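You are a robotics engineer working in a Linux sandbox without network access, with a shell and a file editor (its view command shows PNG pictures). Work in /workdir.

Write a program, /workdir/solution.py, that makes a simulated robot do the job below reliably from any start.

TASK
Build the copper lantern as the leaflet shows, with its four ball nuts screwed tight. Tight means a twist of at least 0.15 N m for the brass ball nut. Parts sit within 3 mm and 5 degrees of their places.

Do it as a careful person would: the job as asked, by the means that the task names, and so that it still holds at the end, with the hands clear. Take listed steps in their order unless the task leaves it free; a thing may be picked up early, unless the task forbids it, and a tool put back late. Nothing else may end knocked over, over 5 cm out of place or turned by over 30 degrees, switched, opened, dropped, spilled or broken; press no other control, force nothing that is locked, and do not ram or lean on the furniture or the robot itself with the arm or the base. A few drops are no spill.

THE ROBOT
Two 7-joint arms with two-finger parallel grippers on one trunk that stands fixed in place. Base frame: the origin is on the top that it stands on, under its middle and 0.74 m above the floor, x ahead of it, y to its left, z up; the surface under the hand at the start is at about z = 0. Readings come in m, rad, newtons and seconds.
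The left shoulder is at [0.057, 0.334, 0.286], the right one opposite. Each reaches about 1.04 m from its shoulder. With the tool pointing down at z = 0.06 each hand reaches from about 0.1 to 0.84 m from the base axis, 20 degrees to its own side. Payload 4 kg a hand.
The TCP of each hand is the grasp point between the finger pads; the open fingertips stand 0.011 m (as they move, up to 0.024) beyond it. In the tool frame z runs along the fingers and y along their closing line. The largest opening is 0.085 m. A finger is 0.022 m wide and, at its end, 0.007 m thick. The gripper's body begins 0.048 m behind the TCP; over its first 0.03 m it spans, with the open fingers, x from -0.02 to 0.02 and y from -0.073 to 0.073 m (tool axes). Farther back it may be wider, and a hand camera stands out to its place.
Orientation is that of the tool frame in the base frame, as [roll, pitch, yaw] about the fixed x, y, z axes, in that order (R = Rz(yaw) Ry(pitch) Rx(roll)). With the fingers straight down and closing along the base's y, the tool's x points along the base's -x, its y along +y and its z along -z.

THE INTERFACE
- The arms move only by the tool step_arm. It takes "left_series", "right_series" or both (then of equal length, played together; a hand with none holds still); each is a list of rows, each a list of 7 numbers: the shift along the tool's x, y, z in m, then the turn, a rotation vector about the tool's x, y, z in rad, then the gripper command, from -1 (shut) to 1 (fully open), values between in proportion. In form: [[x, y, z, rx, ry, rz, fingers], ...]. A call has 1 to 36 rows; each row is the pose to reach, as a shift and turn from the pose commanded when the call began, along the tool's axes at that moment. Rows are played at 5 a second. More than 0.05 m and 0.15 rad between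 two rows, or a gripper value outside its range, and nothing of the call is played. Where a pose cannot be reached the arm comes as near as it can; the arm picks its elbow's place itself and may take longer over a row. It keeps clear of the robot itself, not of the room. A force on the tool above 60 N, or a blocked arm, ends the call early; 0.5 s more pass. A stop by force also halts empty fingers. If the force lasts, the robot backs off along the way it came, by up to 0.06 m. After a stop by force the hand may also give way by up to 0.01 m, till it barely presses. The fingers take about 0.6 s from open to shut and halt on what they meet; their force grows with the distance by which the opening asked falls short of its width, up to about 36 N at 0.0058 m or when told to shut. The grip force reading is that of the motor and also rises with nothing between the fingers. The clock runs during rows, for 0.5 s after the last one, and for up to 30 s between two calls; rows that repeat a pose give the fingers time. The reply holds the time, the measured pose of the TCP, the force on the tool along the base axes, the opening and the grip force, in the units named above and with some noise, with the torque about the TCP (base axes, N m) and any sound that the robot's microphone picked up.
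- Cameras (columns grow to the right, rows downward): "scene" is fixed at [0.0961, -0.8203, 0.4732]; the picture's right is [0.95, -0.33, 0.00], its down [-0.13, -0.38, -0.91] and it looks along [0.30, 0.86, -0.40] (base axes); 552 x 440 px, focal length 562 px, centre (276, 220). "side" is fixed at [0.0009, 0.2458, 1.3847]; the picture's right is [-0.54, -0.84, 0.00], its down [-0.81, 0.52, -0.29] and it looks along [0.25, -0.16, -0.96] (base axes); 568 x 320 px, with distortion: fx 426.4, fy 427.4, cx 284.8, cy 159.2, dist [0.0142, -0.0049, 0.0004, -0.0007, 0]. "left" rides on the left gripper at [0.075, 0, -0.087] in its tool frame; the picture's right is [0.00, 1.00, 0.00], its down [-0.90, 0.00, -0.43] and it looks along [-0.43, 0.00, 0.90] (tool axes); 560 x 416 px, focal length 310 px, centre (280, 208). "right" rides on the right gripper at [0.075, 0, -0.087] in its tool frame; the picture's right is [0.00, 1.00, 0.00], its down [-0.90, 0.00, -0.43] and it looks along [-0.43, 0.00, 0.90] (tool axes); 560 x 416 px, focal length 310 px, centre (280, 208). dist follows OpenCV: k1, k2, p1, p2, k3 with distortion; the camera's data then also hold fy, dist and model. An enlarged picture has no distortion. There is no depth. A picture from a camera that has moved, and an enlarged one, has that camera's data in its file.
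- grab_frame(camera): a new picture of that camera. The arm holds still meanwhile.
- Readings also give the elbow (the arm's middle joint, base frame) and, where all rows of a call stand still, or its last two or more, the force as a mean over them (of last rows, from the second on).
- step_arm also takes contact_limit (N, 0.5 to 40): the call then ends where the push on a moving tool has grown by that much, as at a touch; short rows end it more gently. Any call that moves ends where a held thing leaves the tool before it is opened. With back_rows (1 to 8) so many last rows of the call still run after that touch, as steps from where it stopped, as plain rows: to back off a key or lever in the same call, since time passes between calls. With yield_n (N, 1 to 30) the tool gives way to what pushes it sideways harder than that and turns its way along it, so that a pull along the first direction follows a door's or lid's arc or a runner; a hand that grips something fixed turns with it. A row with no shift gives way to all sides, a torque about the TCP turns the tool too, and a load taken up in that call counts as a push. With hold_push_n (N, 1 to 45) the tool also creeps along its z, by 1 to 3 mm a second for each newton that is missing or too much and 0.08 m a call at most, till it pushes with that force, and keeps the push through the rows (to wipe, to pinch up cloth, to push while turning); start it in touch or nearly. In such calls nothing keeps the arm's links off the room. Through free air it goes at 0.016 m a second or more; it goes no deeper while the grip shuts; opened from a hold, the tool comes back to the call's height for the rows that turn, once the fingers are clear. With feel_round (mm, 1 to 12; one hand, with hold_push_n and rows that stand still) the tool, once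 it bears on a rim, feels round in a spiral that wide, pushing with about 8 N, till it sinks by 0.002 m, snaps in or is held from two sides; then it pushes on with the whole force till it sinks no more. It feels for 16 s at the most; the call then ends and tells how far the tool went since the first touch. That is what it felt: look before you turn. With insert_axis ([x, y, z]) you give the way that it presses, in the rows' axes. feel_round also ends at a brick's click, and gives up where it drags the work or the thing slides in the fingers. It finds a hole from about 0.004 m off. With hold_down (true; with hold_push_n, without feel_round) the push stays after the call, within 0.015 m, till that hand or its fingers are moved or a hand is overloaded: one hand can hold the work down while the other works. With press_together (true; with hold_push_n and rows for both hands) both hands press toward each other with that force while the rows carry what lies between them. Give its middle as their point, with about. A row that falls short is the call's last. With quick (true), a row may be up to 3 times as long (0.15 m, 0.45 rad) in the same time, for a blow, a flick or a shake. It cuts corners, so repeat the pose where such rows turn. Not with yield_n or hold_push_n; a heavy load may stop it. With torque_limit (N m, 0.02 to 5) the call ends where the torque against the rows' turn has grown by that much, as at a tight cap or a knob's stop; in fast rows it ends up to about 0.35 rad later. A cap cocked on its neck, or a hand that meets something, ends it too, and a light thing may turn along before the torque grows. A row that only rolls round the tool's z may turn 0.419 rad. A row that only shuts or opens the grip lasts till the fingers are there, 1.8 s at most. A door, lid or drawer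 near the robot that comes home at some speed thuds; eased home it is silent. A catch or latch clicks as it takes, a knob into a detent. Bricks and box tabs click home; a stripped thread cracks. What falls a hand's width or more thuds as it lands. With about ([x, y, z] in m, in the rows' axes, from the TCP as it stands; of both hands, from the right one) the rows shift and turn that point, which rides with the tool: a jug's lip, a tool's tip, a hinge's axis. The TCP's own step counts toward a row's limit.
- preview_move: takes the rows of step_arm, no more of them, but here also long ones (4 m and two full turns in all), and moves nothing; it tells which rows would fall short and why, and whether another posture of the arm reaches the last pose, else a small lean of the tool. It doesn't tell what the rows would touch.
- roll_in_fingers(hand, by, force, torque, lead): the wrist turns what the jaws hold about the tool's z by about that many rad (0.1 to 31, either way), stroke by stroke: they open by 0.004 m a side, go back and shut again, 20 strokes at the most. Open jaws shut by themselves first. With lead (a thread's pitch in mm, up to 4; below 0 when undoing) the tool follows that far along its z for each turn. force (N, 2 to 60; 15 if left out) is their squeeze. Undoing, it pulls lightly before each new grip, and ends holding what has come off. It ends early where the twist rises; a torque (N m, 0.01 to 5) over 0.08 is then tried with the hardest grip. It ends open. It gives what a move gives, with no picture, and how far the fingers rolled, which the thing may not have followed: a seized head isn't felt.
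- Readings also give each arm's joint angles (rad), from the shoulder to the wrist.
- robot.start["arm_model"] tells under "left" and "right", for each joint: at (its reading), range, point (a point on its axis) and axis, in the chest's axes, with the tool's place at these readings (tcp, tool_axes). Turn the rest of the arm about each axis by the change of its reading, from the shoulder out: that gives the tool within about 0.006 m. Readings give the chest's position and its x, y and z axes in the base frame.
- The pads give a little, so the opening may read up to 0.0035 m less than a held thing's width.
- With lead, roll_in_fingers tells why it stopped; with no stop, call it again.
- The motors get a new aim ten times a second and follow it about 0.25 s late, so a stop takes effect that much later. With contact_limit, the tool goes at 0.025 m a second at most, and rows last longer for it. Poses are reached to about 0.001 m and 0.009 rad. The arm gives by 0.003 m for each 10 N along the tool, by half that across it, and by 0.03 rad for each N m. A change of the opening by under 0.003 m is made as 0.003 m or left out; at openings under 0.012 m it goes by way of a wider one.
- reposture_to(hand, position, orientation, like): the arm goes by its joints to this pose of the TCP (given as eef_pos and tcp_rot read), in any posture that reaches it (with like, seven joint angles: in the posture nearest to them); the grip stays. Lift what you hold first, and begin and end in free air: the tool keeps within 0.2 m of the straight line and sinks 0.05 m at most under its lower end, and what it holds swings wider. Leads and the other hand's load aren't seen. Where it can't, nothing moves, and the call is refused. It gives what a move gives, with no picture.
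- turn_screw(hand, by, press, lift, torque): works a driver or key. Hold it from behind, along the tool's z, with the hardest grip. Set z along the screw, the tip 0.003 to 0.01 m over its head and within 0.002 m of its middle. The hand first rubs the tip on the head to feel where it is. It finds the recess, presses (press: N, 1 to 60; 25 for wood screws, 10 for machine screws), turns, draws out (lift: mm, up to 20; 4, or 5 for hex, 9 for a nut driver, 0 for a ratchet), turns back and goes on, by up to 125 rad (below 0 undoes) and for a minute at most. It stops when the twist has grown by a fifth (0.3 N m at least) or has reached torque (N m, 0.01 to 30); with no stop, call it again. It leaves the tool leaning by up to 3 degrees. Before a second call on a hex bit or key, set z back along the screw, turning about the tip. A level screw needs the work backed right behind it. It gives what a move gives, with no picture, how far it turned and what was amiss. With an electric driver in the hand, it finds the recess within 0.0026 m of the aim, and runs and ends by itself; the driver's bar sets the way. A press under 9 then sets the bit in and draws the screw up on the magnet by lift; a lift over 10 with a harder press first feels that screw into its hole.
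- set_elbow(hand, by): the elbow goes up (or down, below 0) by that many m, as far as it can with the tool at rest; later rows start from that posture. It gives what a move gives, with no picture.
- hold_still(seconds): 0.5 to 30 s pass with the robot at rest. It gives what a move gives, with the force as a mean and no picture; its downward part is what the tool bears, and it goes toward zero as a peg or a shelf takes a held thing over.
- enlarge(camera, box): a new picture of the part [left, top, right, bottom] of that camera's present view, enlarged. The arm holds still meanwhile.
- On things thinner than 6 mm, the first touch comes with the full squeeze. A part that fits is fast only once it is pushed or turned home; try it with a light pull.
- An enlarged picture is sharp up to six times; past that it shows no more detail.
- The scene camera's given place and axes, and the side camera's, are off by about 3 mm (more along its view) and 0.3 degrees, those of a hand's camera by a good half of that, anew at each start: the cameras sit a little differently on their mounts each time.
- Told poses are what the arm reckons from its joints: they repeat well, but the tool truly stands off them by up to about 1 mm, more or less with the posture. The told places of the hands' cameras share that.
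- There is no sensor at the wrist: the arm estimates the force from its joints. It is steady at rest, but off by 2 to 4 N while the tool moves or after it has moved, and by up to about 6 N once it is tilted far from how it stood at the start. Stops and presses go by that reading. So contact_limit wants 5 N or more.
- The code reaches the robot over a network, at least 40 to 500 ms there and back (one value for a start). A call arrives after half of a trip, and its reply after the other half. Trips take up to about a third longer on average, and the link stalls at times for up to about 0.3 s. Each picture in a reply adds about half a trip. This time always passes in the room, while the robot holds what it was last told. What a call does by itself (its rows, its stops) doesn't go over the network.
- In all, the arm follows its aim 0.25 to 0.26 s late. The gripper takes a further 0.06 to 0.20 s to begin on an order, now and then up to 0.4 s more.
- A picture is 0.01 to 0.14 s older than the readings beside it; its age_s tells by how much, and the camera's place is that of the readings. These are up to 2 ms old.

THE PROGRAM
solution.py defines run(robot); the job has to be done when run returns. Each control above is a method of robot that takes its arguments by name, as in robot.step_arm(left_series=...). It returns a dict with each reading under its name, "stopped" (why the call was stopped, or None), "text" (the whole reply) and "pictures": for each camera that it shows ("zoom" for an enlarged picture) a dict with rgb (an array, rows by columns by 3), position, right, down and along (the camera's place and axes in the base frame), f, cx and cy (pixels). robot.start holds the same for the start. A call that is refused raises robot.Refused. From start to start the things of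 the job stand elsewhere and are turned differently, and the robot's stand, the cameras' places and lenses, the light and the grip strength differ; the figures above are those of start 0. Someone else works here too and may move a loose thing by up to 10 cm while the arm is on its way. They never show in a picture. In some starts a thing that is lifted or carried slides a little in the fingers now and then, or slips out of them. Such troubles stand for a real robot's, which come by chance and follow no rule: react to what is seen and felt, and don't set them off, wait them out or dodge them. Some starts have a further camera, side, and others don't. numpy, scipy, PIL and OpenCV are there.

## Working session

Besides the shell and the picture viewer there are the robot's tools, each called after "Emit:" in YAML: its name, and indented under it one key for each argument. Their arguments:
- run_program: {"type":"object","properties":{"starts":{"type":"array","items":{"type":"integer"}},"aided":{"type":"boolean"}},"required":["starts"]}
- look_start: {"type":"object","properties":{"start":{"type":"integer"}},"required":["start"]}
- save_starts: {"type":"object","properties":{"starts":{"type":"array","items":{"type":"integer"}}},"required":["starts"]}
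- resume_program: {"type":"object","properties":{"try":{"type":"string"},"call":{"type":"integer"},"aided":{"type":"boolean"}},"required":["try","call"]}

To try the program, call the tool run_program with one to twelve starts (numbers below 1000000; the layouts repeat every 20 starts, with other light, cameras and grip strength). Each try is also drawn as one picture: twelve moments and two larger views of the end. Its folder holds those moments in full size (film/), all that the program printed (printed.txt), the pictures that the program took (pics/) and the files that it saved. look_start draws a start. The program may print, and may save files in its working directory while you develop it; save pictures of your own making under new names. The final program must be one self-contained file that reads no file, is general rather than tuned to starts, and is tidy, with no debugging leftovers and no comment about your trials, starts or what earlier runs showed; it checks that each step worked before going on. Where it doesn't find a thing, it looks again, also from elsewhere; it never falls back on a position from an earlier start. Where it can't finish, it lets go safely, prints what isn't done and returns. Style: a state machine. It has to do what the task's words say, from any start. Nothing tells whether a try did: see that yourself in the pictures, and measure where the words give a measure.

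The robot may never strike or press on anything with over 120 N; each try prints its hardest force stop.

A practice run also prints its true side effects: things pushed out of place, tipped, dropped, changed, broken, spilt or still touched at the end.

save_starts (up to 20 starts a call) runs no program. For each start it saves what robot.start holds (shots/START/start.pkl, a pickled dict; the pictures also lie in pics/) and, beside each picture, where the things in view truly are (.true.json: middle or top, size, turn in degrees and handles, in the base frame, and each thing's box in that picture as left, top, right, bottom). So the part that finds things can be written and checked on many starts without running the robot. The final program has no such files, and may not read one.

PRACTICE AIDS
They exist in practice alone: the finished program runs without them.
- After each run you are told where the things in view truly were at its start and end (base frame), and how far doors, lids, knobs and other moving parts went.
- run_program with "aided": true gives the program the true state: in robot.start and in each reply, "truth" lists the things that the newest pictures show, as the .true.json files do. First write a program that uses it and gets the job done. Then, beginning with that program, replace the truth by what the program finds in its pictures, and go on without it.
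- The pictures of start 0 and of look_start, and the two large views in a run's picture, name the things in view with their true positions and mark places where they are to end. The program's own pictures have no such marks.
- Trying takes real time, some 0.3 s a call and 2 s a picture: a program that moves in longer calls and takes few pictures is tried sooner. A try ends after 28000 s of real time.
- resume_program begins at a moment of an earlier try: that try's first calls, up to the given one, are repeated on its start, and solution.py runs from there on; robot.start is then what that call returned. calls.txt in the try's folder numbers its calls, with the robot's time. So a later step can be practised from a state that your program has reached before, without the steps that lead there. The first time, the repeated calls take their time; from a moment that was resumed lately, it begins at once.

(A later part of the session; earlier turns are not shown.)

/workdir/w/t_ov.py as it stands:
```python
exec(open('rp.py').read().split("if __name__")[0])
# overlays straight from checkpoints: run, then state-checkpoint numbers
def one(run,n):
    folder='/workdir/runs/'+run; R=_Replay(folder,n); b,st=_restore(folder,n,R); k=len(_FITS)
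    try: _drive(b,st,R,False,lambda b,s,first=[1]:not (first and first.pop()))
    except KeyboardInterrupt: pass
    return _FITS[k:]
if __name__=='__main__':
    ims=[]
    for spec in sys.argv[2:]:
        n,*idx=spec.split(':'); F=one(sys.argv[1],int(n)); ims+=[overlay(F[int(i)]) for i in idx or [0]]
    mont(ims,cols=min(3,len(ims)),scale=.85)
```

```bash
cd /workdir; cat src/e_world.py
```

```text
# ---------------------------------------------------------------- the leaflet

ALL_ROUND = np.arange(24) * np.pi / 12
LEANS = np.radians([0, 10, -10, 20, -20, 30, -30, 40, -40])
CLEAR_HEIGHT = 0.175        # whatever travels keeps above this
THREAD = 6.5 * MM           # how far a nut runs down its rod
THREAD_TURN = 2 * np.pi * THREAD / PITCH


class Job:
    """One step of the leaflet: where its parts go and how they are handled (given in mm).

    `seats` are (x, y, z, yaw) on the base, and `entry` is how far above its seat a part can first
    touch. `grips` are (x, y, fingertip height, heading) on the part, across `width`.
    """

    def __init__(self, shape, seats, entry, width, grips, squeeze=0.0, may_lean=True):
        self.shape, self.entry, self.width, self.squeeze = shape, entry * MM, width * MM, squeeze * MM
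        self.seats = [upright(x * MM, y * MM, z * MM, yaw) for x, y, z, yaw in seats]
        self.grip_places, self.leans = grips, LEANS if may_lean else LEANS[:1]
        self.straddle, self.depth = self.width + 16 * MM, shape.height - grips[0][2] * MM
        self.turns = np.arange(0, 6.2, shape.period) if shape.period else ALL_ROUND

    def grips(self, lean):
        """Poses of the tool in the part's frame."""
        pad, corner = 6 * MM, 11 * MM * abs(np.sin(lean))
        back = pose((0, 0, pad - fingertip_reach(self.width)))
        return [tool_pose((x * MM, y * MM, tip * MM + pad * np.cos(lean) + corner), heading, lean) @ back
                for x, y, tip, heading in self.grip_places]


def all_round(tip):
    return [(0, 0, tip, heading) for heading in ALL_ROUND]


LEAFLET = [
    Job(HOLDER, [(0, 0, 20, 0)], 5, 47.2, all_round(13)),
    Job(TEA_LIGHT, [(0, 0, 47.5, 0)], 9, 38, all_round(10.5), squeeze=35, may_lean=False),
    Job(POST, [(x, y, 26, 0) for x, y in RODS], 119, 15, all_round(54)),
    Job(PANE, [(52 * np.sin(a), -52 * np.cos(a), 14, a) for a in QUARTERS], 11, 4.6,
        [(0, 0, 70, heading) for heading in (0, np.pi)]),
    Job(FRAME, [(0, 0, 126, 0)], 19, 29,
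        [(51 * np.sin(a), -51 * np.cos(a), -6, a + flip) for a in QUARTERS for flip in (0, np.pi)]),
    Job(NUT, [(*RODS[k], 136, 0) for k in (0, 2, 1, 3)], 9, 25.4, all_round(2.5), may_lean=False),
    Job(ROOF, [(0, 0, 129, 0)], 7, 18, all_round(50)),
]
JOBS = {job.shape: job for job in LEAFLET}


# ---------------------------------------------------------------- what is on the table

TABLE_CORNER = np.array([-0.08, -0.8, 0.0])
TABLE_CELLS = np.mgrid[-0.08:0.70:0.003, -0.8:0.62:0.003].reshape(2, -1).T
VOXEL, VOXEL_COUNTS = 0.008, (98, 178, 38)
FOUND = 0.45                # least share of a thing's edges that pictures from afar have to bear out
CONFIRMED = 0.55            # the same for a single, close picture
RACKS = {POST: POST_RACK, PANE: PANE_RACK, FRAME: FRAME_REST}
SLOTS = {POST: [upright(-32 * MM, y * MM, POST.stored_at) for y in (-78, -26, 26, 78)],
         PANE: [upright(0, y * MM, PANE.stored_at) for y in (-71.7, -23.9, 23.9, 71.7)]}


class Thing:
    """A part or a rack. A fitted part has a `seat` on the base and the `plan` that brought it there."""

    def __init__(self, shape, T):
        self.shape, self.T = shape, T
        self.seat = self.plan = None
        self.checked = self.tight = self.astray = False
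        self.stagings = self.revisits = self.turned = self.stops = 0

    @property
    def corners(self):
        return apply(self.T, self.shape.corners)

    def gap(self, points):
        local = apply(inv(self.T), points)
        return np.min([solid.gap(local) for solid in self.shape.solids], axis=0)

    def covers(self, cells, margin):
        """Which cells of the table lie within a margin of its outline, seen from above."""
        outline = ConvexHull(self.corners[:, :2]).equations
        return (cells @ outline[:, :2].T + outline[:, 2]).max(axis=1) < margin


def crowding(gap):
    return (max(0.016 - gap, 0) / 0.01) ** 2


class World:
    """The things found so far, and the room that unknown things may take up."""

    def __init__(self):
        self.base, self.things, self.mistaken = None, [], []
        self.room = None

    def all_of(self, shape):
        return [thing for thing in self.things if thing.shape is shape]

    def loose(self, shape):
        """The parts that may be taken next; one that lies askew on the lantern comes before all others."""
        things = [thing for thing in self.all_of(shape) if thing.seat is None]
        return [thing for thing in things if thing.astray] or things

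    def fitted(self, shape=None):
        return [thing for thing in self.things if thing.seat is not None and shape in (None, thing.shape)]

    def free_seats(self, job):
        return [seat for seat in job.seats if all(apart(seat, thing.seat) > 0.01 for thing in self.fitted(job.shape))]

    def bodies(self, but=()):
        return [(thing.shape.solids, thing.T, 0.7 * MM) for thing in self.things if thing not in but]

    def move_base(self, T):
        self.base.T = T
        for thing in self.fitted():
            thing.T = T @ thing.seat

    def lantern(self):
        """The base with all that is fitted, as one shape. Panes have play, so they only hide."""
        edges, solids = [BASE.edges], list(BASE.solids)
        for thing in self.fitted():
            rows = thing.shape.edges if thing.shape is FRAME else thing.shape.edges[::2]
            solids += [Solid(apply(thing.seat, solid.corners) / MM) for solid in thing.shape.solids]
            if thing.checked and thing.shape is not PANE:
                edges.append(placed(rows, thing.seat))
        edges = np.vstack(edges)
        bold = np.arange(len(edges)) % (len(edges) // 150) == 0
        return Shape("lantern", [edges[bold]], [edges[~bold]], solids, BASE.period, "any", round_spots(62, 25, 8))

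    def match_seated(self, thing, view):
        """Looks for a fitted part at its seat, where a pane may lean in its groove."""
        spans = (2 * MM, 2 * MM, 0, 0, 0, 0)
        doubt = [2 * MM, 2 * MM, 0.7 * MM, 0.01, 0.01, 0.05 if thing.shape.period else 1e-6]
        if thing.shape is PANE:
            spans, doubt = (1 * MM, 0, 0, 0.06, 0, 0), [1 * MM, 0.7 * MM, 0.5 * MM, 0.05, 0.005, 0.01]
        return locate(thing.shape, level(self.base.T) @ thing.seat, [view], spans, doubt, self.bodies(but=[thing]))

    # ------------------------------------------------------------ taking stock

    def places(self, shape):
        """Where a part of this shape could stand: on the free table, or on its own rack."""
        cells, heights = TABLE_CELLS, np.zeros(len(TABLE_CELLS))
        for thing in self.things:
            if thing.shape is POST_RACK and shape in (NUT, POST) or thing.shape is PANE_RACK and shape is PANE:
                heights[thing.covers(cells, 0)] = shape.stored_at
            elif thing.shape is FRAME_REST and shape is FRAME:
                heights[thing.covers(cells, 0.02)] = shape.stored_at
            else:
                heights[thing.covers(cells, 0.005)] = np.nan
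        if shape in RACKS and not self.all_of(RACKS[shape]):
            heights += shape.stored_at
        return np.c_[cells, heights][~np.isnan(heights)]

    def find_base(self, views):
        """The cameras are not calibrated yet and may disagree, so one view that bears the base out will do."""
        for match in detect(BASE, views, np.c_[TABLE_CELLS, np.zeros(len(TABLE_CELLS))]):
            singles = (fit(BASE, match.T, [view], resting_doubt(BASE), reach=3 * MM) for view in views)
            if any(single.share > CONFIRMED and single.count > 200 for single in singles):
                self.base = Thing(BASE, match.T)
                self.things = [self.base]
                return
        raise Trouble("the lantern base was not found")

    def find_lantern(self, views):
        """Finds the base again, with whatever it carries by now."""
        lantern, before = self.lantern(), grounded(self.base.T)
        cells = TABLE_CELLS[norm(TABLE_CELLS - before[:2, 3]) < 0.15]
        found = detect(lantern, views, np.c_[cells, np.zeros(len(cells))])[:1]
        starts = [before] + [m.T @ upright(yaw=a) for m in found for a in QUARTERS]
        nearest = sorted(views, key=lambda view: apart(view.camera, starts[-1]))[:4]
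        best = max((fit(lantern, T, nearest, resting_doubt(BASE)) for T in starts),
                   key=lambda m: m.share - 0.02 * abs(wrap(yaw_of(m.T) - yaw_of(before))))
        if best.share < FOUND:
            raise Trouble("the lantern was not found")
        self.move_base(best.T)

    def find_parts(self, views):
        """Forgets the loose parts and finds them anew."""
        self.things = [t for t in self.things if t.shape not in JOBS or t.seat is not None or t.astray]
        for shape in (FRAME, ROOF, PANE, POST, HOLDER, TEA_LIGHT, NUT):
            missing = len(JOBS[shape].seats) - len(self.all_of(shape))
            if missing:
                self.find(shape, views, missing)

    def find(self, shape, views, missing):
        """Adds the likeliest parts of a shape. A slot of their rack speaks for one, an earlier mistake against it."""
        others = self.bodies()
        matches = [m for m in detect(shape, views, self.places(shape), others, missing) if m.share > FOUND]
        if shape in SLOTS:
            if not self.all_of(RACKS[shape]):
                self.find_rack(shape, matches, views)
            slots = [rack.T @ slot for rack in self.all_of(RACKS[shape]) for slot in SLOTS[shape]]
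            matches += [Match(m.T, m.share + 0.2, m.count) for m in confirm(shape, slots, views, others)
                        if m.share > FOUND]
        for match in matches:
            match.share -= 0.1 * sum(t.shape is shape and apart(t.T, match.T) < 0.008 for t in self.mistaken)
        matches = [m for m in distinct(matches, missing) if m.share > FOUND + 0.08]
        self.things += [Thing(shape, m.T) for m in matches]
        if shape is FRAME and matches and not self.all_of(FRAME_REST):
            self.find_frame_rest(matches[0].T, views)

    def find_rack(self, shape, matches, views):
        """Adds the rack, which is sought under pairs of parts that stand as far apart as two of its slots."""
        rack, guesses = RACKS[shape], []
        for a, b in sorted(itertools.permutations(matches, 2), key=lambda pair: -pair[0].share - pair[1].share):
            x, y = (b.T - a.T)[:2, 3]
            guesses += [upright(*a.T[:2, 3], shape.stored_at, np.arctan2(-x, y)) @ inv(first)
                        for first, second in itertools.combinations(SLOTS[shape], 2)
                        if abs(apart(first, second) - np.hypot(x, y)) < 5 * MM]
        found = distinct([locate(rack, T, views, (3 * MM, 3 * MM, 0, 0, 0, 0.04), resting_doubt(rack), step=1.5 * MM)
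                          for T in guesses[:12]], 1)
        self.things += [Thing(rack, m.T) for m in found if m.share > FOUND]

    def find_frame_rest(self, T, views):
        """The frame lies on a bar that runs across its window one way or the other."""
        def bare(rest):
            spots = apply(rest, [(0, y * MM, 12 * MM) for y in (-28, -22, 22, 28)])
            return sum(view.sample(view.colour("table"), view.project(spots)).sum()
                       for view in views if view.shows(view.project(spots)).all())

        self.things.append(Thing(FRAME_REST, min((upright(*T[:2, 3], 0, yaw_of(T) + a) for a in QUARTERS[:2]),
                                                 key=bare)))

    def map_room(self, views):
        """Whatever no camera saw through, down to the table or to a known thing, counts as taken.

        The tall things are leaflets, whose faces slope away from the robot.
        """
        centres = TABLE_CORNER + VOXEL * (np.indices(VOXEL_COUNTS).reshape(3, -1).T + 0.5)
        known = [solid.corners for solid in STAND] + [apply(thing.T, solid.corners)
                                                      for thing in self.things for solid in thing.shape.solids]
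        free = np.zeros(len(centres), bool)
        for view in views:
            explained = view.colour("table").astype(np.uint8)
            for corners in known:
                if apply(inv(view.camera), corners)[:, 2].min() > 0.03:
                    cv2.fillConvexPoly(explained, cv2.convexHull(view.project(corners).astype(np.int32)), 1)
            explained = cv2.morphologyEx(explained, cv2.MORPH_CLOSE, np.ones((7, 7), np.uint8))
            free |= view.sample(explained * view.clear, view.project(centres)) > 0
        taken = np.logical_and.accumulate(~free.reshape(VOXEL_COUNTS), axis=2)
        tall = taken[..., round(0.15 / VOXEL)]
        slopes = 3 + 2.1 * ndimage.distance_transform_edt(tall, sampling=(1, 10))
        taken[tall] &= np.arange(VOXEL_COUNTS[2]) < slopes[tall, None]
        self.room = VOXEL * (ndimage.distance_transform_edt(~taken) - ndimage.distance_transform_edt(taken) - 0.5)

    # ------------------------------------------------------------ clearance

    def stranger_gap(self, points):
        index = ((points - TABLE_CORNER) / VOXEL).astype(int)
        index = index[((index >= 0) & (index < VOXEL_COUNTS)).all(axis=1)]
        return self.room[tuple(index.T)].min(initial=1)

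    def tightness(self, tool, opening, taken):
        """How crowded the hand is at a pose: 0 with room to spare, infinite where it would touch."""
        points = apply(tool, hand_skin(round(opening / MM)))
        low = points[points[:, 2] < 0.23]
        gaps = [np.inf if points[:, 2].min() > 1.5 * MM else 0]
        gaps += [solid.gap(points[::3]).min() - 0.008 for solid in STAND if solid.gap(tool[:3, 3]) < 0.3]
        for thing in self.things:
            near = low[norm(low[:, :2] - thing.T[:2, 3]) < thing.shape.radius + 0.02]
            near = near[near[:, 2] < thing.corners[:, 2].max() + 0.02]
            gap = thing.gap(near).min(initial=1)
            gaps.append(gap + 0.012 if thing is taken and gap > 2 * MM else gap)
        if min(gaps) < 1.0 * MM:
            return np.inf
        return sum(map(crowding, gaps)) + 2 * crowding(max(self.stranger_gap(points) - 0.01, -0.04))


# ---------------------------------------------------------------- planning

DETOUR = 5                  # the cost of setting a part down on the way


class Plan:
    """Which arm takes which part by which grip, and where it goes: a seat, or a spot on the table."""

    def __init__(self, cost, arm, thing, grip, goal, seat):
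        self.cost, self.arm, self.thing, self.grip, self.goal, self.seat = cost, arm, thing, grip, goal, seat
        self.job, self.origin = JOBS[thing.shape], None


def overhead(foot, grip):
    """The tool's pose with the part straight above `foot`, at travelling height."""
    return raised(foot, CLEAR_HEIGHT - foot[2, 3] + 8 * MM * (grip[2, 3] < 0.02)) @ grip


def viewpoint(foot, grip):
    """Where the goal is looked at from; a part that is held off its middle is moved out of the view."""
    aside = (foot @ grip)[:3, 1] * inv(grip)[1, 3]
    return shifted(overhead(foot, grip), 2.6 * aside)


class Planner:
    """Weighs the ways of moving one of a job's parts."""

    def __init__(self, world, arms, job):
        self.world, self.arms, self.job, self.known = world, arms, job, {}

    def cost(self, arm, foot, grip, taken=None):
        """What speaks against this arm holding a part at `foot`."""
        tool = foot @ grip
        key = (tool.round(4) + 0.0).tobytes()
        if (arm, key) not in self.known:
            high = [overhead(foot, grip)] + ([] if taken else [viewpoint(foot, grip)])
            self.known[arm, key] = max(arm.strain(T) for T in [tool] + high)
            if self.job.shape is NUT and not taken:
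                self.known[arm, key] += abs(arm.posture(tool)[0][6])
        if self.known[arm, key] < np.inf and key not in self.known:
            self.known[key] = self.world.tightness(tool, self.job.straddle, taken)
        return self.known[arm, key] + self.known.get(key, 0)

    def plans(self, goals, lean, extra):
        """The best way to one of the goals, which are (pose, seat) pairs, for each good grip."""
        plans = []
        for arm, thing in itertools.product(self.arms, self.world.loose(self.job.shape) if goals else []):
            picks = sorted(((self.cost(arm, thing.T, grip, thing), grip) for grip in self.job.grips(lean)),
                           key=lambda pick: pick[0])
            for pick_cost, grip in picks[:8]:
                if pick_cost == np.inf:
                    break
                ways = [(self.cost(arm, T @ upright(yaw=turn), grip)
                         + 0.05 * abs(wrap(yaw_of(T) + turn - yaw_of(thing.T))), T @ upright(yaw=turn), seat)
                        for T, seat in goals for turn in self.job.turns]
                cost, goal, seat = min(ways, key=lambda way: way[0])
                if cost < np.inf:
                    cost += pick_cost + extra + 2 * DETOUR * thing.stagings * (seat is None)
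                    plans.append(Plan(cost, arm, thing, grip, goal, seat))
        return plans

    def free_spots(self, arms):
        """Roomy places on the table from which one of the arms takes a part with ease, best first."""
        cells = np.mgrid[0.12:0.56:0.02, -0.44:0.45:0.02].reshape(2, -1).T
        points = np.c_[cells, np.full(len(cells), 0.004)]
        others = [thing.gap(points) for thing in self.world.things] + [solid.gap(points) for solid in STAND]
        room = np.min(others + [[self.world.stranger_gap(point[None]) for point in points]], axis=0)
        scores = np.minimum(room - self.job.shape.radius, 0.06) - 0.05 * norm(cells - self.world.base.T[:2, 3])
        easy = np.any([np.abs(norm(cells - arm.shoulder[:2]) - 0.46) < 0.16 for arm in arms], axis=0)
        scores[~easy | (room < self.job.shape.radius + 0.015)] = -np.inf
        return [upright(*cells[k]) for k in peaks(cells, scores, 0.05, 12)]

    def staging_goals(self):
        """Spots where a part can be set down, to be taken from there straight to its seat."""
        seats = [self.world.base.T @ seat @ upright(yaw=turn)
                 for seat in self.world.free_seats(self.job) for turn in self.job.turns]
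        fitters = [arm for arm in self.arms
                   if any(self.cost(arm, T, grip) < 6 for T in seats for grip in self.job.grips(0)[:8])]
        return [(T, None) for T in self.free_spots(fitters)] if fitters else []

    def best_first(self):
        """Yields the plans by cost; leaning grips and detours are only worked out when they are needed."""
        goals = {False: [(self.world.base.T @ seat, seat) for seat in self.world.free_seats(self.job)]}
        kinds = [(4 * abs(lean), lean, False) for lean in self.job.leans]
        if self.job.shape not in (PANE, FRAME):
            kinds += [(4 * abs(lean) + DETOUR, lean, True) for lean in LEANS]
        plans = []
        for least, lean, staged in sorted(kinds):
            while plans and plans[0].cost < least + 1.5:
                yield plans.pop(0)
            if staged not in goals:
                goals[staged] = self.staging_goals()
            plans = sorted(plans + self.plans(goals[staged], lean, least), key=lambda plan: plan.cost)
        yield from plans
```

```bash
cd /workdir; cat src/f_machine.py
```

```text
# ---------------------------------------------------------------- the state machine

class State(enum.Enum):
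    SURVEY = enum.auto()
    CHOOSE = enum.auto()
    APPROACH = enum.auto()
    GRASP = enum.auto()
    LIFT = enum.auto()
    CARRY = enum.auto()
    ALIGN = enum.auto()
    INSERT = enum.auto()
    SCREW = enum.auto()
    RELEASE = enum.auto()
    CHECK = enum.auto()
    REVISIT = enum.auto()
    REGRIP = enum.auto()
    PUT_BACK = enum.auto()
    RECOVER = enum.auto()
    GIVE_UP = enum.auto()
    FINISH = enum.auto()
    DONE = enum.auto()


SURVEY_ROWS = {"left": (0.39, 0.22, 0.05, -0.12), "right": (-0.56, -0.39, -0.22, -0.05, 0.12)}
HOVER = 6 * MM
TIGHT = 0.24                # N m; well over what the leaflet asks, as the wrist's reading is rough
MOST_LEAN = np.radians(1.5)
RETRY_SHIFTS = np.array([(0, 0), (0, 0), (1, 0), (-1, 0), (0, 1), (0, -1), (2.5, 0), (-2.5, 0)]) * MM
MOST_PLANS = 30
MOST_REVISITS = 8
MOST_SETBACKS = 20          # in a row, with no part fitted between them


class Builder:
    """Each state is a method that returns the next state."""

    def __init__(self, robot):
        self.robot = robot
        self.arms = [Arm(robot, "left"), Arm(robot, "right")]
        self.world = World()
        self.calibrated = self.lantern_lost = False
        self.plan = None
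        self.held = None            # the part's pose in the tool frame, while one is held
        self.surveys = self.setbacks = self.retries = 0

    # ------------------------------------------------------------ looking

    def make_way_for(self, arm):
        for other in self.arms:
            if other is not arm:
                other.park()

    def survey_views(self):
        """Pictures of the whole table; each survey takes them from other places."""
        views, aside = [], (0, 0.04, -0.04)[self.surveys % 3]
        for arm in self.arms:
            self.make_way_for(arm)
            arm.asked = WIDEST
            for k, y in enumerate(SURVEY_ROWS[arm.side]):
                x = (0.42, 0.25)[(k + (arm.side == "left") + self.surveys) % 2]
                arm.swing(tool_pose((x, y + aside + arm.sign * 0.075, 0.38), -arm.sign * np.pi / 2))
                views.append(arm.look())
        self.surveys += 1
        return views

    def calibrate_cameras(self):
        base = self.world.base
        for arm in reversed(self.arms):
            self.make_way_for(arm)
            way = base.T[:2, 3] - arm.shoulder[:2]
            x, y = arm.shoulder[:2] + unit(way) * np.clip(norm(way), 0.2, 0.64)
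            views = []
            for twist in (-2.2, -0.75, 0.75, 2.2):
                arm.swing(tool_pose((x, y, 0.215), np.arctan2(way[1], way[0]) + arm.sign * twist))
                views.append(arm.look(base.corners))
            base.T = calibrate(arm.lens, views, base.T)
        self.calibrated = True

    def sight_part(self, span, turn):
        """Finds the wanted part within `span` of where it was seen; returns the view."""
        arm, thing = self.plan.arm, self.plan.thing
        view = arm.look(thing.corners, span + 3 * MM)
        spans = (span, span, 0, 0, 0, turn if thing.shape.period else 0)
        match = locate(thing.shape, level(thing.T), [view], spans, resting_doubt(thing.shape),
                       self.world.bodies(but=[thing]), step=span / 7)
        if match.share < CONFIRMED or match.count < 20:
            thing.astray = False
            self.world.mistaken.append(thing)
            raise Trouble(f"the {thing.shape.name} is not where it was")
        thing.T = match.T
        return view

    def sight_lantern(self, span, doubt):
        """Finds the lantern within `span` of where it was seen, if enough of it shows; returns the view."""
        arm, world = self.plan.arm, self.world
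        lantern, others = world.lantern(), world.bodies(but=[world.base] + world.fitted())
        view = arm.look(apply(world.base.T, lantern.corners), span)
        match = locate(lantern, grounded(world.base.T), [view], (span, span, 0, 0, 0, span / 0.1),
                       [doubt, doubt, 0.7 * MM, 0.003, 0.003, doubt / 0.1], others, step=1.2 * MM)
        if match.count >= 60:
            if match.share < FOUND:
                self.lantern_lost = True
                raise Trouble("the lantern is not where it was")
            world.move_base(match.T)
        return view

    def sight_rod(self):
        """Takes the lantern's place from the very rod that the nut goes on, as the frame has play on the rods."""
        world, rod = self.world, grounded(self.goal())
        view = self.plan.arm.look(apply(rod, ROD_TIP.corners))
        match = locate(ROD_TIP, rod, [view], (2 * MM, 2 * MM, 0, 0, 0, 0), [3 * MM] * 2 + [1e-6] * 4,
                       [(NUT.solids, self.plan.thing.T, 0.7 * MM)], step=0.7 * MM)
        world.move_base(shifted(grounded(world.base.T), (match.T - rod)[:3, 3] * (match.share > CONFIRMED)))

    def sight_held(self):
        """Finds how the part now sits in the fingers. Only edges that run across the picture show a slide."""
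        arm, thing, shape = self.plan.arm, self.plan.thing, self.plan.thing.shape
        if not self.holding():
            raise Trouble(f"the {shape.name} is no longer between the fingers")
        start, room = arm.at @ self.held, max(self.plan.job.depth - self.slide(), 4 * MM)
        view = arm.look(np.vstack([apply(T, shape.corners) for T in (start, raised(start, -room))]), 6 * MM)
        across = shape.edges[np.abs(view.trace(shape.edges, start[None])[1][0, :, 1]) > 0.5]
        spin = {ROOF: 0.05, FRAME: 0.01, PANE: 0.005}.get(shape, 1e-6)
        doubt = [0.6 * MM, 0.3 * MM, 0.4 * MM, 0.005, 0.01, spin]
        pivot = tool_pose(arm.at[:3, 3], heading_of(arm.at))
        firm = fit(shape, start, [view], doubt, pivot=pivot, reach=1.2 * MM, edges=across)
        slid = locate(shape, raised(start, -room / 2), [view], (3 * MM, 0, room / 2 + 6 * MM, 0, 0.03, 0),
                      [2 * MM, 0.3 * MM, room, 0.01, 0.015, spin], pivot=pivot, step=0.7 * MM, edges=across)
        match = fit(shape, (slid if slid.share > firm.share + 0.12 else firm).T, [view], doubt, pivot=pivot,
                    reach=0.7 * MM)
        if match.share < CONFIRMED:
            raise Trouble(f"the {shape.name} does not show in the fingers")
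        self.held, thing.T = inv(view.tool) @ match.T, match.T

    def sight_placed(self):
        """Finds the part that was let go, at its seat or close to it; None if it does not show."""
        arm, thing, goal = self.plan.arm, self.plan.thing, self.goal()
        view = arm.look(apply(goal, thing.shape.corners), 8 * MM)
        match = self.world.match_seated(thing, view)
        astray = locate(thing.shape, raised(goal, 5 * MM), [view], (7 * MM, 7 * MM, 7 * MM, 0, 0, 0),
                        [8 * MM, 8 * MM, 8 * MM, 0.05, 0.05, 0.05 if thing.shape.period else 1e-6],
                        self.world.bodies(but=[thing]), step=1.4 * MM)
        if astray.share > match.share + 0.15:
            match = astray
        return match.T if match.share > FOUND else None

    # ------------------------------------------------------------ handling

    def holding(self):
        return self.held is not None and self.plan.arm.opening > self.plan.job.squeeze + 1.2 * MM

    def slide(self):
        """How far the held part has slid down in the fingers."""
        return -(self.plan.grip @ self.held)[2, 3]

    def grip_pose(self):
        T, grip = self.plan.thing.T, self.plan.grip
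        tool = level(T) @ grip
        tool[:2, 3] = (T @ grip)[:2, 3]
        return tool

    def grip_held(self):
        """The part's pose in the fingers that have just shut; the pads centre and square it."""
        offset = inv(self.plan.arm.at) @ self.grip_pose()
        return pose(offset[:3, 3] * (1, 0, 1), turn_of(offset) * (0, 1, 0)) @ inv(self.plan.grip)

    def goal(self):
        """Where the part's foot has to go."""
        plan = self.plan
        if plan.seat is None:
            return plan.goal
        seat = level(self.world.base.T) @ plan.seat
        return seat @ upright(yaw=min(plan.job.turns, key=lambda a: abs(wrap(yaw_of(seat) + a - yaw_of(plan.goal)))))

    def entry(self):
        """How far above its goal the held part can first touch."""
        if self.plan.seat is not None:
            return self.plan.job.entry
        return {POST: 30 * MM, PANE: 13 * MM}.get(self.plan.thing.shape, 0) if self.plan.goal[2, 3] > 3 * MM else 0

    def bring_foot_to(self, height, guarded=False):
        """Takes the held part to a height over its goal, and makes up for what the arm stays short."""
        arm, goal = self.plan.arm, self.goal()
        aside = RETRY_SHIFTS[self.retries % len(RETRY_SHIFTS)]
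        foot = shifted(goal, upright(yaw=heading_of(goal @ self.plan.grip))[:3, :3] @ (*aside, height))
        tool = foot @ inv(self.held)
        if not guarded:
            arm.slide(tool)
        elif arm.feel(straight(arm.aim, tool, 0.005), 10):
            raise Trouble(f"the {self.plan.thing.shape.name} met something on its way down")
        short = (foot - arm.at @ self.held)[:3, 3] * (1, 1, 0)
        if guarded and norm(short) > 0.4 * MM:
            arm.nudge(0.6 * short)
        self.plan.thing.T = arm.at @ self.held

    def lower_round_part(self, tool):
        """Takes the open fingers over a grip pose and feels its way down to it."""
        arm = self.plan.arm
        arm.follow(straight(arm.aim, raised(tool, arm.aim[2, 3] - tool[2, 3])))
        if arm.feel(straight(arm.aim, tool, 0.005), 9):
            raise Trouble(f"the hand met something on its way to the {self.plan.thing.shape.name}")

    def let_go(self):
        """Opens the fingers, only a crack at first, so that the part comes to rest before it is free to tip."""
        arm, job = self.plan.arm, self.plan.job
        for opening in (job.width + 4 * MM, job.straddle):
            if arm.asked < opening:
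                arm.grip(opening)
        self.held = None

    def withdraw(self):
        """Takes the hand clear of the part and all around it."""
        self.let_go()
        self.plan.arm.rise_to(max(CLEAR_HEIGHT, self.plan.thing.corners[:, 2].max()) + 0.038)

    # ------------------------------------------------------------ states

    def survey(self):
        """Finds the base and all loose parts from above."""
        if not self.surveys:
            for arm in self.arms:
                arm.rise_to(0.38)
            for arm in sorted(self.arms, key=lambda arm: -arm.sign * arm.at[1, 3]):
                arm.unwind()
        views = self.survey_views()
        if self.calibrated:
            self.world.find_lantern(views)
        else:
            self.world.find_base(views)
            self.calibrate_cameras()
        self.world.find_parts(views)
        self.world.map_room(views)
        self.lantern_lost = False
        return State.CHOOSE

    def choose(self):
        """Takes the leaflet's next step and picks a part, an arm and a grip for it."""
        self.plan, self.retries = None, 0
        if self.setbacks > MOST_SETBACKS:
            return State.GIVE_UP
        for thing in self.world.fitted():
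            if not thing.checked and thing.revisits < MOST_REVISITS:
                self.plan = thing.plan
                return State.REVISIT
        job = next((job for job in LEAFLET if self.world.free_seats(job)), None)
        if job is None:
            return State.FINISH
        if not self.world.loose(job.shape):
            raise Trouble(f"no {job.shape.name} was found")
        for plan in itertools.islice(Planner(self.world, self.arms, job).best_first(), MOST_PLANS):
            self.make_way_for(plan.arm)
            above_part, above_goal = overhead(plan.thing.T, plan.grip), overhead(plan.goal, plan.grip)
            if plan.arm.can_follow([above_part, plan.thing.T @ plan.grip, above_part,
                                    viewpoint(plan.goal, plan.grip), above_goal, plan.goal @ plan.grip]):
                self.plan = plan
                return State.APPROACH
        raise Trouble(f"neither arm can move the {job.shape.name}")

    def approach(self):
        """Checks the part from above and lowers the open fingers round it."""
        arm = self.plan.arm
        arm.asked = self.plan.job.straddle
        arm.swing(overhead(level(self.plan.thing.T), self.plan.grip))
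        self.sight_part(9 * MM, 0.09)
        self.lower_round_part(self.grip_pose())
        return State.GRASP

    def grasp(self):
        """Centres the fingers on the part and shuts them."""
        arm, thing, job = self.plan.arm, self.plan.thing, self.plan.job
        view = self.sight_part(4 * MM, 0.04)
        miss = (self.grip_pose() - view.tool)[:3, 3]
        if norm(miss) > 0.6 * MM:
            arm.nudge(miss)
        arm.grip(job.squeeze)
        if abs(arm.opening - job.width + 1 * MM) > 3 * MM:
            raise Trouble(f"the fingers did not take the {thing.shape.name}")
        self.held, self.plan.origin, thing.astray = self.grip_held(), level(thing.T), False
        return State.LIFT

    def lift(self):
        """Lifts the part and checks the hold; one that has slid too far goes back, to be taken anew."""
        plan = self.plan
        plan.arm.rise_to(overhead(plan.goal, plan.grip)[2, 3])
        self.sight_held()
        if self.slide() > plan.job.depth / 2 and plan.goal is not plan.origin and not self.retries:
            print(f"LIFT: the {plan.thing.shape.name} has slid by {self.slide() / MM:.0f} mm")
            return State.PUT_BACK
        return State.CARRY

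    def carry(self):
        """Takes the part over its goal."""
        arm, over_goal = self.plan.arm, raised(viewpoint(self.goal(), self.plan.grip), self.slide())
        arm.rise_to(over_goal[2, 3])
        arm.swing(over_goal)
        return State.ALIGN

    def align(self):
        """Lines the part up over its goal: first from travelling height, then from just above."""
        seated = self.plan.seat is not None
        self.sight_held()
        if seated:
            self.sight_lantern(7 * MM, 10 * MM)
        if seated and self.plan.thing.shape is NUT:
            self.sight_rod()
        high, low = CLEAR_HEIGHT - self.goal()[2, 3], self.entry() + HOVER
        self.bring_foot_to(high)
        self.bring_foot_to(low, guarded=True)
        if seated and high - low > 0.06:
            self.sight_lantern(1.2 * MM, 0.7 * MM)
            self.bring_foot_to(low)
        return State.INSERT

    def insert(self):
        """Lowers the part until it bears, and checks that this is at its seat."""
        plan, arm, thing = self.plan, self.plan.arm, self.plan.thing
        on_thread = thing.shape is NUT and plan.seat is not None
        bottom = self.goal()[2, 3] + THREAD * on_thread
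        drop = (arm.at @ self.held)[2, 3] - bottom
        entered = min(HOVER + 4 * MM, drop)
        marks = [raised(arm.aim, -depth) for depth in (0, entered, max(drop - 4 * MM, entered), drop + 15 * MM)]
        path = [T for a, b, stride in zip(marks, marks[1:], (1 * MM, 5 * MM, 1 * MM)) for T in straight(a, b, stride)]
        touched = arm.feel(path, 8)
        thing.T = arm.at @ self.held
        short = thing.T[2, 3] - bottom
        _log(f"  touched {touched} at {short / MM:.1f} mm")
        if not touched:
            raise Trouble(f"the {thing.shape.name} found nothing to stand on")
        if short > (0.6 * MM if on_thread else np.clip(self.entry() / 2, 3 * MM, 5 * MM)):
            raise Trouble(f"the {thing.shape.name} stopped {short / MM:.0f} mm too high")
        if plan.seat is None:
            return State.RELEASE
        self.sight_lantern(2.4 * MM, 1 * MM)
        thing.seat, thing.plan = plan.seat, plan
        return State.SCREW if on_thread else State.RELEASE

    def screw(self):
        """Turns the nut on. It is tight once the twist is reached at the end of its thread, or again and again."""
        arm, nut = self.plan.arm, self.plan.thing
        self.held = None
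        turned, stopped = arm.roll(31.0, TIGHT)
        nut.turned, nut.stops = nut.turned + max(turned, 1.0), nut.stops + stopped
        nut.T = raised(self.goal(), THREAD * max(1 - nut.turned / THREAD_TURN, 0))
        nut.tight = stopped and (nut.turned > 0.8 * THREAD_TURN or nut.stops > 2)
        if nut.tight:
            return State.RELEASE
        if nut.turned > (2 + nut.revisits / 2) * THREAD_TURN:
            raise Trouble("the ball nut does not come tight")
        return State.REGRIP if arm.at[2, 3] > self.grip_pose()[2, 3] + 3 * MM else State.SCREW

    def release(self):
        """Lets go and rises clear."""
        self.withdraw()
        if self.plan.seat is not None:
            return State.CHECK
        self.plan.thing.T = self.goal()
        self.plan.thing.stagings += 1
        self.setbacks += 1
        return State.SURVEY if self.lantern_lost else State.CHOOSE

    def check(self):
        """Looks whether the part sits as the leaflet shows, and whether the panes still stand upright."""
        thing, world = self.plan.thing, self.world
        view = self.sight_lantern(6 * MM, 5 * MM)
        goal, T = self.goal(), self.sight_placed()
        if T is None:
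            world.things.remove(thing)
            raise Trouble(f"the {thing.shape.name} does not show where it was put")
        miss = norm(apply(T, thing.shape.middle) - apply(goal, thing.shape.middle))
        _log("  off", (apply(T, thing.shape.middle) - apply(goal, thing.shape.middle)) / MM, np.degrees(tilt_of(T)))
        if thing.shape is PANE:
            for pane in world.fitted(PANE):
                pane.checked &= tilt_of(world.match_seated(pane, view).T) < MOST_LEAN
        in_place = miss < 3 * MM and tilt_of(T) < (MOST_LEAN if thing.shape is PANE else np.radians(5))
        if in_place and (thing.tight or thing.shape is not NUT):
            thing.checked, self.setbacks = True, 0
            return State.CHOOSE
        print(f"CHECK: the {thing.shape.name} sits {miss / MM:.0f} mm off its place")
        thing.T, thing.revisits, self.setbacks = T, thing.revisits + 1, self.setbacks + 1
        if thing.shape is NUT or thing.shape is PANE and norm(T[:3, 3] - goal[:3, 3]) < 3 * MM:
            return State.REGRIP if thing.revisits < MOST_REVISITS else State.CHOOSE
        thing.seat, thing.astray = None, True
        return State.CHOOSE

    def revisit(self):
        """Goes back over a fitted part that is not known to sit well."""
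        arm = self.plan.arm
        self.plan.thing.revisits += 1
        self.make_way_for(arm)
        arm.asked = self.plan.job.straddle
        arm.swing(overhead(self.goal(), self.plan.grip))
        return State.CHECK

    def regrip(self):
        """Takes a fitted part anew where it stands: a nut to screw it on, a leaning pane to stand it upright."""
        arm, thing, goal = self.plan.arm, self.plan.thing, self.goal()
        tool = goal @ self.plan.grip
        self.let_go()
        if thing.shape is NUT:
            height = np.clip(thing.T[2, 3] - goal[2, 3], 0, THREAD)
            self.lower_round_part(tool_pose(tool[:3, 3] + UP * height, heading_of(arm.aim)))
            return State.SCREW
        self.lower_round_part(shifted(tool, apply(thing.T, thing.shape.middle) - apply(goal, thing.shape.middle)))
        arm.slide(tool)
        arm.grip(self.plan.job.squeeze)
        return State.RELEASE

    def put_back(self):
        """Turns the plan round, so that the held part returns to where it was taken from."""
        self.plan.seat, self.plan.goal, self.retries = None, self.plan.origin, 0
        return State.CARRY

    def recover(self):
        """Tries again with the part that is still held, or else takes stock anew."""
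        if self.setbacks > MOST_SETBACKS:
            return State.GIVE_UP
        if self.holding() and self.plan.thing.seat is None:
            self.retries += 1
            hopeless = self.lantern_lost or self.retries >= len(RETRY_SHIFTS)
            return State.PUT_BACK if hopeless and self.plan.goal is not self.plan.origin else State.CARRY
        if self.plan:
            self.withdraw()
        self.plan = None
        return State.SURVEY

    def give_up(self):
        """Sets down what is held: where it came from or, if the arm does not get there, straight below."""
        if self.holding():
            arm, above = self.plan.arm, overhead(self.plan.origin, self.plan.grip)
            with contextlib.suppress(Trouble):
                arm.rise_to(above[2, 3])
                arm.swing(above)
            arm.feel(straight(arm.aim, raised(arm.aim, -(arm.at @ self.held)[2, 3] - 0.01), 0.004), 8)
        if self.plan:
            self.withdraw()
        return State.FINISH

    def finish(self):
        """Tells what is not done, and takes both hands away."""
        missing = {job.shape.name: len(job.seats) - sum(thing.checked for thing in self.world.fitted(job.shape))
                   for job in LEAFLET}
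        undone = [f"{count} x {name}" for name, count in missing.items() if count]
        print("Not done: " + ", ".join(undone) if undone else "The lantern is built.")
        if not self.holding():
            for arm in self.arms:
                arm.park()
        return State.DONE

    def step(self, state):
        try:
            return getattr(self, state.name.lower())()
        except (Trouble, self.robot.Refused) as trouble:
            print(f"{state.name}: {trouble}")
            self.setbacks += 1
            return {State.GIVE_UP: State.FINISH, State.FINISH: State.DONE}.get(state, State.RECOVER)


def run(robot):
    builder, state = Builder(robot), State.SURVEY
    while state is not State.DONE:
        state = builder.step(state)
```

```bash
cd /workdir; cat w/harness.py; cat w/mk.sh; cat w/ev.py; cat w/x_fast.py; cat w/x_fast3.py; ls runs | tail -40; df -h . | tail -1
```

```text
# ================= dev harness (never part of the final program)
import pickle as _pk, os as _os, time as _time, traceback as _tb, glob as _glob
np.set_printoptions(precision=2, suppress=True, linewidth=200)
_LOG = []
def _log(*a):
    _LOG.append(' '.join(map(str, a)))
    if _ECHO[0]: print(_LOG[-1])
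    else:
        with open('log.txt', 'a') as f: f.write(_LOG[-1] + '\n')
_ECHO = [False]
_SHARED = {k: v for k, v in globals().items() if isinstance(v, Shape)}
_SHARED.update({'job%d' % i: j for i, j in enumerate(LEAFLET)})
class _P(_pk.Pickler):
    def persistent_id(s, o):
        if isinstance(o, (_Rec, _Replay)): return 'robot'
        if isinstance(o, (Shape, Job)):
            for k, v in _SHARED.items():
                if v is o: return k
        if isinstance(o, State): return 'state:' + o.name
        if isinstance(o, type) and o.__name__ in globals() and globals()[o.__name__] is o: return 'class:' + o.__name__
class _U(_pk.Unpickler):
    def persistent_load(s, k):
        if k.startswith('class:'): return globals()[k[6:]]
        return s.robot if k == 'robot' else State[k[6:]] if k.startswith('state:') else _SHARED[k]
def _load(path, robot):
    u = _U(open(path, 'rb')); u.robot = robot; return u.load()
class _Rec:
    def __init__(s, robot, n=0): s.r, s.n, s.start, s.Refused, s.clock = robot, n, robot.start, robot.Refused, 0; s.save(robot.start, 'start', {})
    def save(s, r, name, kw):
        r = dict(r); r['pictures'] = {k: {**p, 'rgb': cv2.imencode('.png', p['rgb'])[1]} for k, p in (r.get('pictures') or {}).items()}
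        with open('rec.pkl', 'ab') as f: _pk.dump((s.n, name, r), f)
    def __getattr__(s, name):
        def call(**kw):
            s.n += 1
            try: r = getattr(s.r, name)(**kw)
            except s.Refused as e:
                _log('  #%d REFUSED %s %s' % (s.n, name, e)); s.save({'refused': str(e)}, name, kw); raise
            s.clock = r.get('clock', s.clock); s.save(r, name, kw)
            if name in ('roll_in_fingers', 'preview_move') or r.get('stopped') or 'sound' in r['text'] or 'heard' in r['text']:
                t = [l for l in r['text'].split('\n') if not l.startswith(('left_', 'right_', 'chest', 'clock', 'left joints', 'right joints'))]
                if t != ['every row is in reach']: _log('  #%d %s: %s' % (s.n, name, ' | '.join(t).replace('; the commanded pose now lies on the row\'s line, as far along as the tool got', '')[:420]))
            return r
        return call
class _Replay:
    class Refused(Exception): pass
    def __init__(s, folder, n=None):
        s.items = {}; f = open(folder + '/rec.pkl', 'rb'); s.clock = 0
        try:
            while True: k, name, r = _pk.load(f); s.items[k] = (name, r)
        except EOFError: pass
        s.n = min(s.items) if n is None else n; s.start = s.get(min(s.items))
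    def get(s, k):
        r = dict(s.items[k][1]); r['pictures'] = {c: {**p, 'rgb': cv2.imdecode(p['rgb'], 1)} for c, p in r['pictures'].items()}; return r
    def __getattr__(s, name):
        def call(**kw):
            k = s.n + 1
            while k in s.items and s.items[k][0] != name and s.items[k][0] in ('step_arm', 'preview_move'): k += 1
            if k not in s.items: raise KeyboardInterrupt('end of record')
            if s.items[k][0] != name: return s.get(max(j for j in s.items if j <= s.n and s.items[j][0] == name))
            s.n = k; r = s.get(k); s.clock = r.get('clock', s.clock)
            if 'refused' in r: raise s.Refused(r['refused'])
            return r
        return call
_DEPTH = [0]; _ROBOT = [None]; _FITS = []
def _watch(fn, quiet=False):
    def g(*a, **k):
        _DEPTH[0] += 1
        try: m = fn(*a, **k)
        finally: _DEPTH[0] -= 1
        if not _DEPTH[0] and not quiet:
            shape, start, views = a[:3]; A = views[0].tool[:3, :3]
            _log('  #%d %s %s %.2f/%d d' % (_ROBOT[0].n, fn.__name__, shape.name, m.share, m.count), A.T @ (m.T - start)[:3, 3] * 1e3, A.T @ start[:3, :3] @ turn_of(inv(start) @ m.T) * 1e3)
            if _ECHO[0]: _FITS.append((_ROBOT[0].n, shape, start, views, m, a, k))
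        return m
    return g
fit, locate, detect = _watch(fit), _watch(locate), _watch(detect, True)
def _drive(builder, state, robot, save=True, until=None):
    _ROBOT[0] = robot
    while state is not State.DONE:
        if save:
            _os.makedirs('ck', exist_ok=True); room = builder.world.room
            if room is not None: builder.world.room = room.astype(np.float16) if state is State.CHOOSE else None
            _P(open('ck/%04d_%s.pkl' % (robot.n, state.name), 'wb')).dump((builder, state)); builder.world.room = room
        p = builder.plan
        _log('#%d t=%.0f %s' % (robot.n, robot.clock, state.name), *([p.job.shape.name, p.arm.side, 'cost %.1f lean %.0f' % (p.cost, np.degrees(lean_of(p.grip))), 'staging' * (p.seat is None), p.thing.T[:3, 3] * 1e3] if state is State.APPROACH else []))
        if until and until(builder, state): return state
        state = builder.step(state)
    return state
def _restore(folder, call, robot):
    files = sorted(_glob.glob(folder + '/ck/%04d_*.pkl' % call), key=_os.path.getmtime); builder, state = _load(files[-1], robot)
    if builder.world.room is None:
        fs = [f for f in sorted(_glob.glob(folder + '/ck/*_CHOOSE.pkl')) if int(_os.path.basename(f)[:4]) <= call]
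        if fs: builder.world.room = _load(fs[-1], robot)[0].world.room
    pass
    return builder, state
_print = print
def print(*a):
    _print(*a)
    if not _ECHO[0]:
        with open('log.txt', 'a') as f: f.write('>> ' + ' '.join(map(str, a)) + '\n')
def run(robot):
    resume = globals().get('_RESUME')
    rec = _Rec(robot, resume[1] if resume else 0)
    builder, state = _restore('/workdir/runs/' + resume[0], resume[1], rec) if resume else (Builder(rec), State.SURVEY)
    try:
        if '_experiment' in globals(): _ROBOT[0] = rec; return _experiment(builder, state, rec)
        _drive(builder, state, rec)
    except Exception:
        _log(_tb.format_exc()); raise
#!/bin/bash
# mk.sh [final | run call [extra.py]]
cd /workdir
if [ "$1" = final ]; then cat src/[a-z]_*.py | grep -v '^ *_log(' > solution.py
else cat src/[a-z]_*.py w/harness.py > solution.py
  [ -n "$2" ] && echo "_RESUME=('$1',$2)" >> solution.py
  [ -n "$3" ] && cat $3 >> solution.py
fi
python3 -m py_compile solution.py && rm -rf __pycache__
exec(open('t_ov.py').read().split("\nif __name__")[0])
import io,contextlib
NAMES={HOLDER:'holder',TEA_LIGHT:'light',POST:'post',PANE:'pane',FRAME:'frame',NUT:'nut',ROOF:'roof',BASE:'base'}
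quiet=lambda:contextlib.redirect_stdout(io.StringIO())
class Run:
    def __init__(s,run):
        s.run=run; s.folder='/workdir/runs/'+run; s.R=_Replay(s.folder,0); _ROBOT[0]=s.R; s.err=None
        s.cks=[(int(os.path.basename(f)[:4]),os.path.basename(f)[5:-4],f) for f in sorted(glob.glob(s.folder+'/ck/*.pkl'),key=lambda f:(os.path.basename(f)[:4],os.path.getmtime(f)))]
        if run[:3]=='012':
            f='/workdir/w/cal_%s.pkl'%run
            if not os.path.exists(f):
                b=Builder(s.R); b.world.find_parts=b.world.map_room=lambda v:None
                with quiet(): b.survey()
                pickle.dump(([a.lens.error for a in b.arms],b.world.base.T),open(f,'wb')); del _FITS[:]
            s.err,T=pickle.load(open(f,'rb')); old=_load([f for n,st,f in s.cks if st=='CHOOSE'][0],s.R)[0].world.base.T; s.shift=(T-old)[:3,3]
    def load(s,n,f):
        s.R.n=n; _ROBOT[0]=s.R; b,st=_load(f,s.R); del _FITS[:]
        if s.err is not None:
            for a,e in zip(b.arms,s.err): a.lens.error=e
            for t in b.world.things: t.T=shifted(t.T,s.shift)
        return b
    def truth(s,k,shape,near):
        ts=[t for t in s.R.items[k][1].get('truth') or [] if t['name'].endswith(NAMES[shape])]
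        return min(ts,key=lambda t:norm(np.array(t['centre'])-near),default=None)
    def holds(s):
        """(call, builder at ALIGN with held from a fresh grasp estimate)"""
        for i,(n,st,f) in enumerate(s.cks):
            if st=='GRASP' and [c[1] for c in s.cks[i+1:i+3]]==['CARRY','ALIGN']:
                b=s.load(n,f)
                if b.plan.thing.T[2,3]>.013: continue
                with quiet():
                    try: b.sight_part(.004,.04)
                    except Trouble: continue
                share=_FITS[0][4].share
                b.plan.arm.read(s.R.items[s.cks[i+1][0]][1]); held=b.grip_held()
                b=s.load(*s.cks[i+2][::2]); b.held=held; yield s.cks[i+2][0],b,share
    def reading(s,k):
        return next(s.R.items[j][1] for j in range(k,-1,-1) if 'left_tcp_rot' in s.R.items[j][1])
LAYOUTS=['012_start%d'%s for s in range(8)]+['013_start%d'%s for s in range(8,20)]
def surveyed(run):
    """builder after calibration + the survey views"""
    R=_Replay('/workdir/runs/'+run,0); _ROBOT[0]=R; b=Builder(R); V=[]
    b.world.find_parts=V.extend; b.world.map_room=lambda v:None
    with quiet(): b.survey()
    del b.world.find_parts,b.world.map_room,_FITS[:]
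    seen={}
    for k in sorted(R.items)[:45]:
        for t in R.items[k][1].get('truth') or []: seen[t['name'],tuple(np.round(t['centre'],2))]=t
    return b,V,list(seen.values())
# practice only: nuts are merely started on their threads, which makes a try three times quicker
THREAD = 0.2 * MM; THREAD_TURN = 1.0
for _s in JOBS[NUT].seats: _s[2, 3] = 142.3 * MM
_roll = Arm.roll
Arm.roll = lambda self, by, torque: (_roll(self, 1.0, torque)[0] + 1, True)
# practice only: nuts are merely started on their threads, which makes a try three times quicker
THREAD = 0.2 * MM; THREAD_TURN = 1.0
for _s in JOBS[NUT].seats: _s[2, 3] = 142.3 * MM
_roll = Arm.roll
Arm.roll = lambda self, by, torque: (_roll(self, 1.0, torque)[0] + 1, True)
_lift, _choose, _DONE = Builder.lift, Builder.choose, set()
def _h(self): return int(abs(self.robot.start['left_eef_pos'][0] * 1e4 + self.robot.start['right_eef_pos'][1] * 1e4))
def _l2(self):
    s = _lift(self); sh = self.plan.thing.shape; pick = (POST, PANE, FRAME, PANE, ROOF, POST)[_h(self) % 6]
    if sh is pick and 'pb' not in _DONE: _DONE.add('pb'); _log('  FORCED put back'); return State.PUT_BACK
    return s
def _c2(self):
    k = len(self.world.fitted())
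    if k == (0, 3, 7, 10, 12, 15, 1)[_h(self) % 7] and 'mv' not in _DONE:
        _DONE.add('mv'); a = _h(self); r = (12, 25, 60)[a % 3] * MM; _log('  FORCED base belief', r)
        s = _choose(self); self.world.move_base(shifted(self.world.base.T @ upright(yaw=.15), r * np.array([np.cos(a), np.sin(a), 0]))); return s
    return _choose(self)
Builder.lift, Builder.choose = _l2, _c2
017_start18
017_start19
017_start22
017_start23
018_start20
018_start21
018_start24
018_start25
018_start26
018_start27
018_start28
018_start29
018_start30
018_start31
018_start32
018_start33
019_start34
019_start35
019_start36
019_start37
019_start38
019_start39
019_start40
019_start41
019_start42
019_start43
019_start44
019_start45
020_start34
020_start43
020_start46
020_start47
020_start48
020_start49
020_start50
020_start51
020_start52
020_start53
020_start54
020_start55
/dev/vda        252G  9.3G   72G  12% /
```

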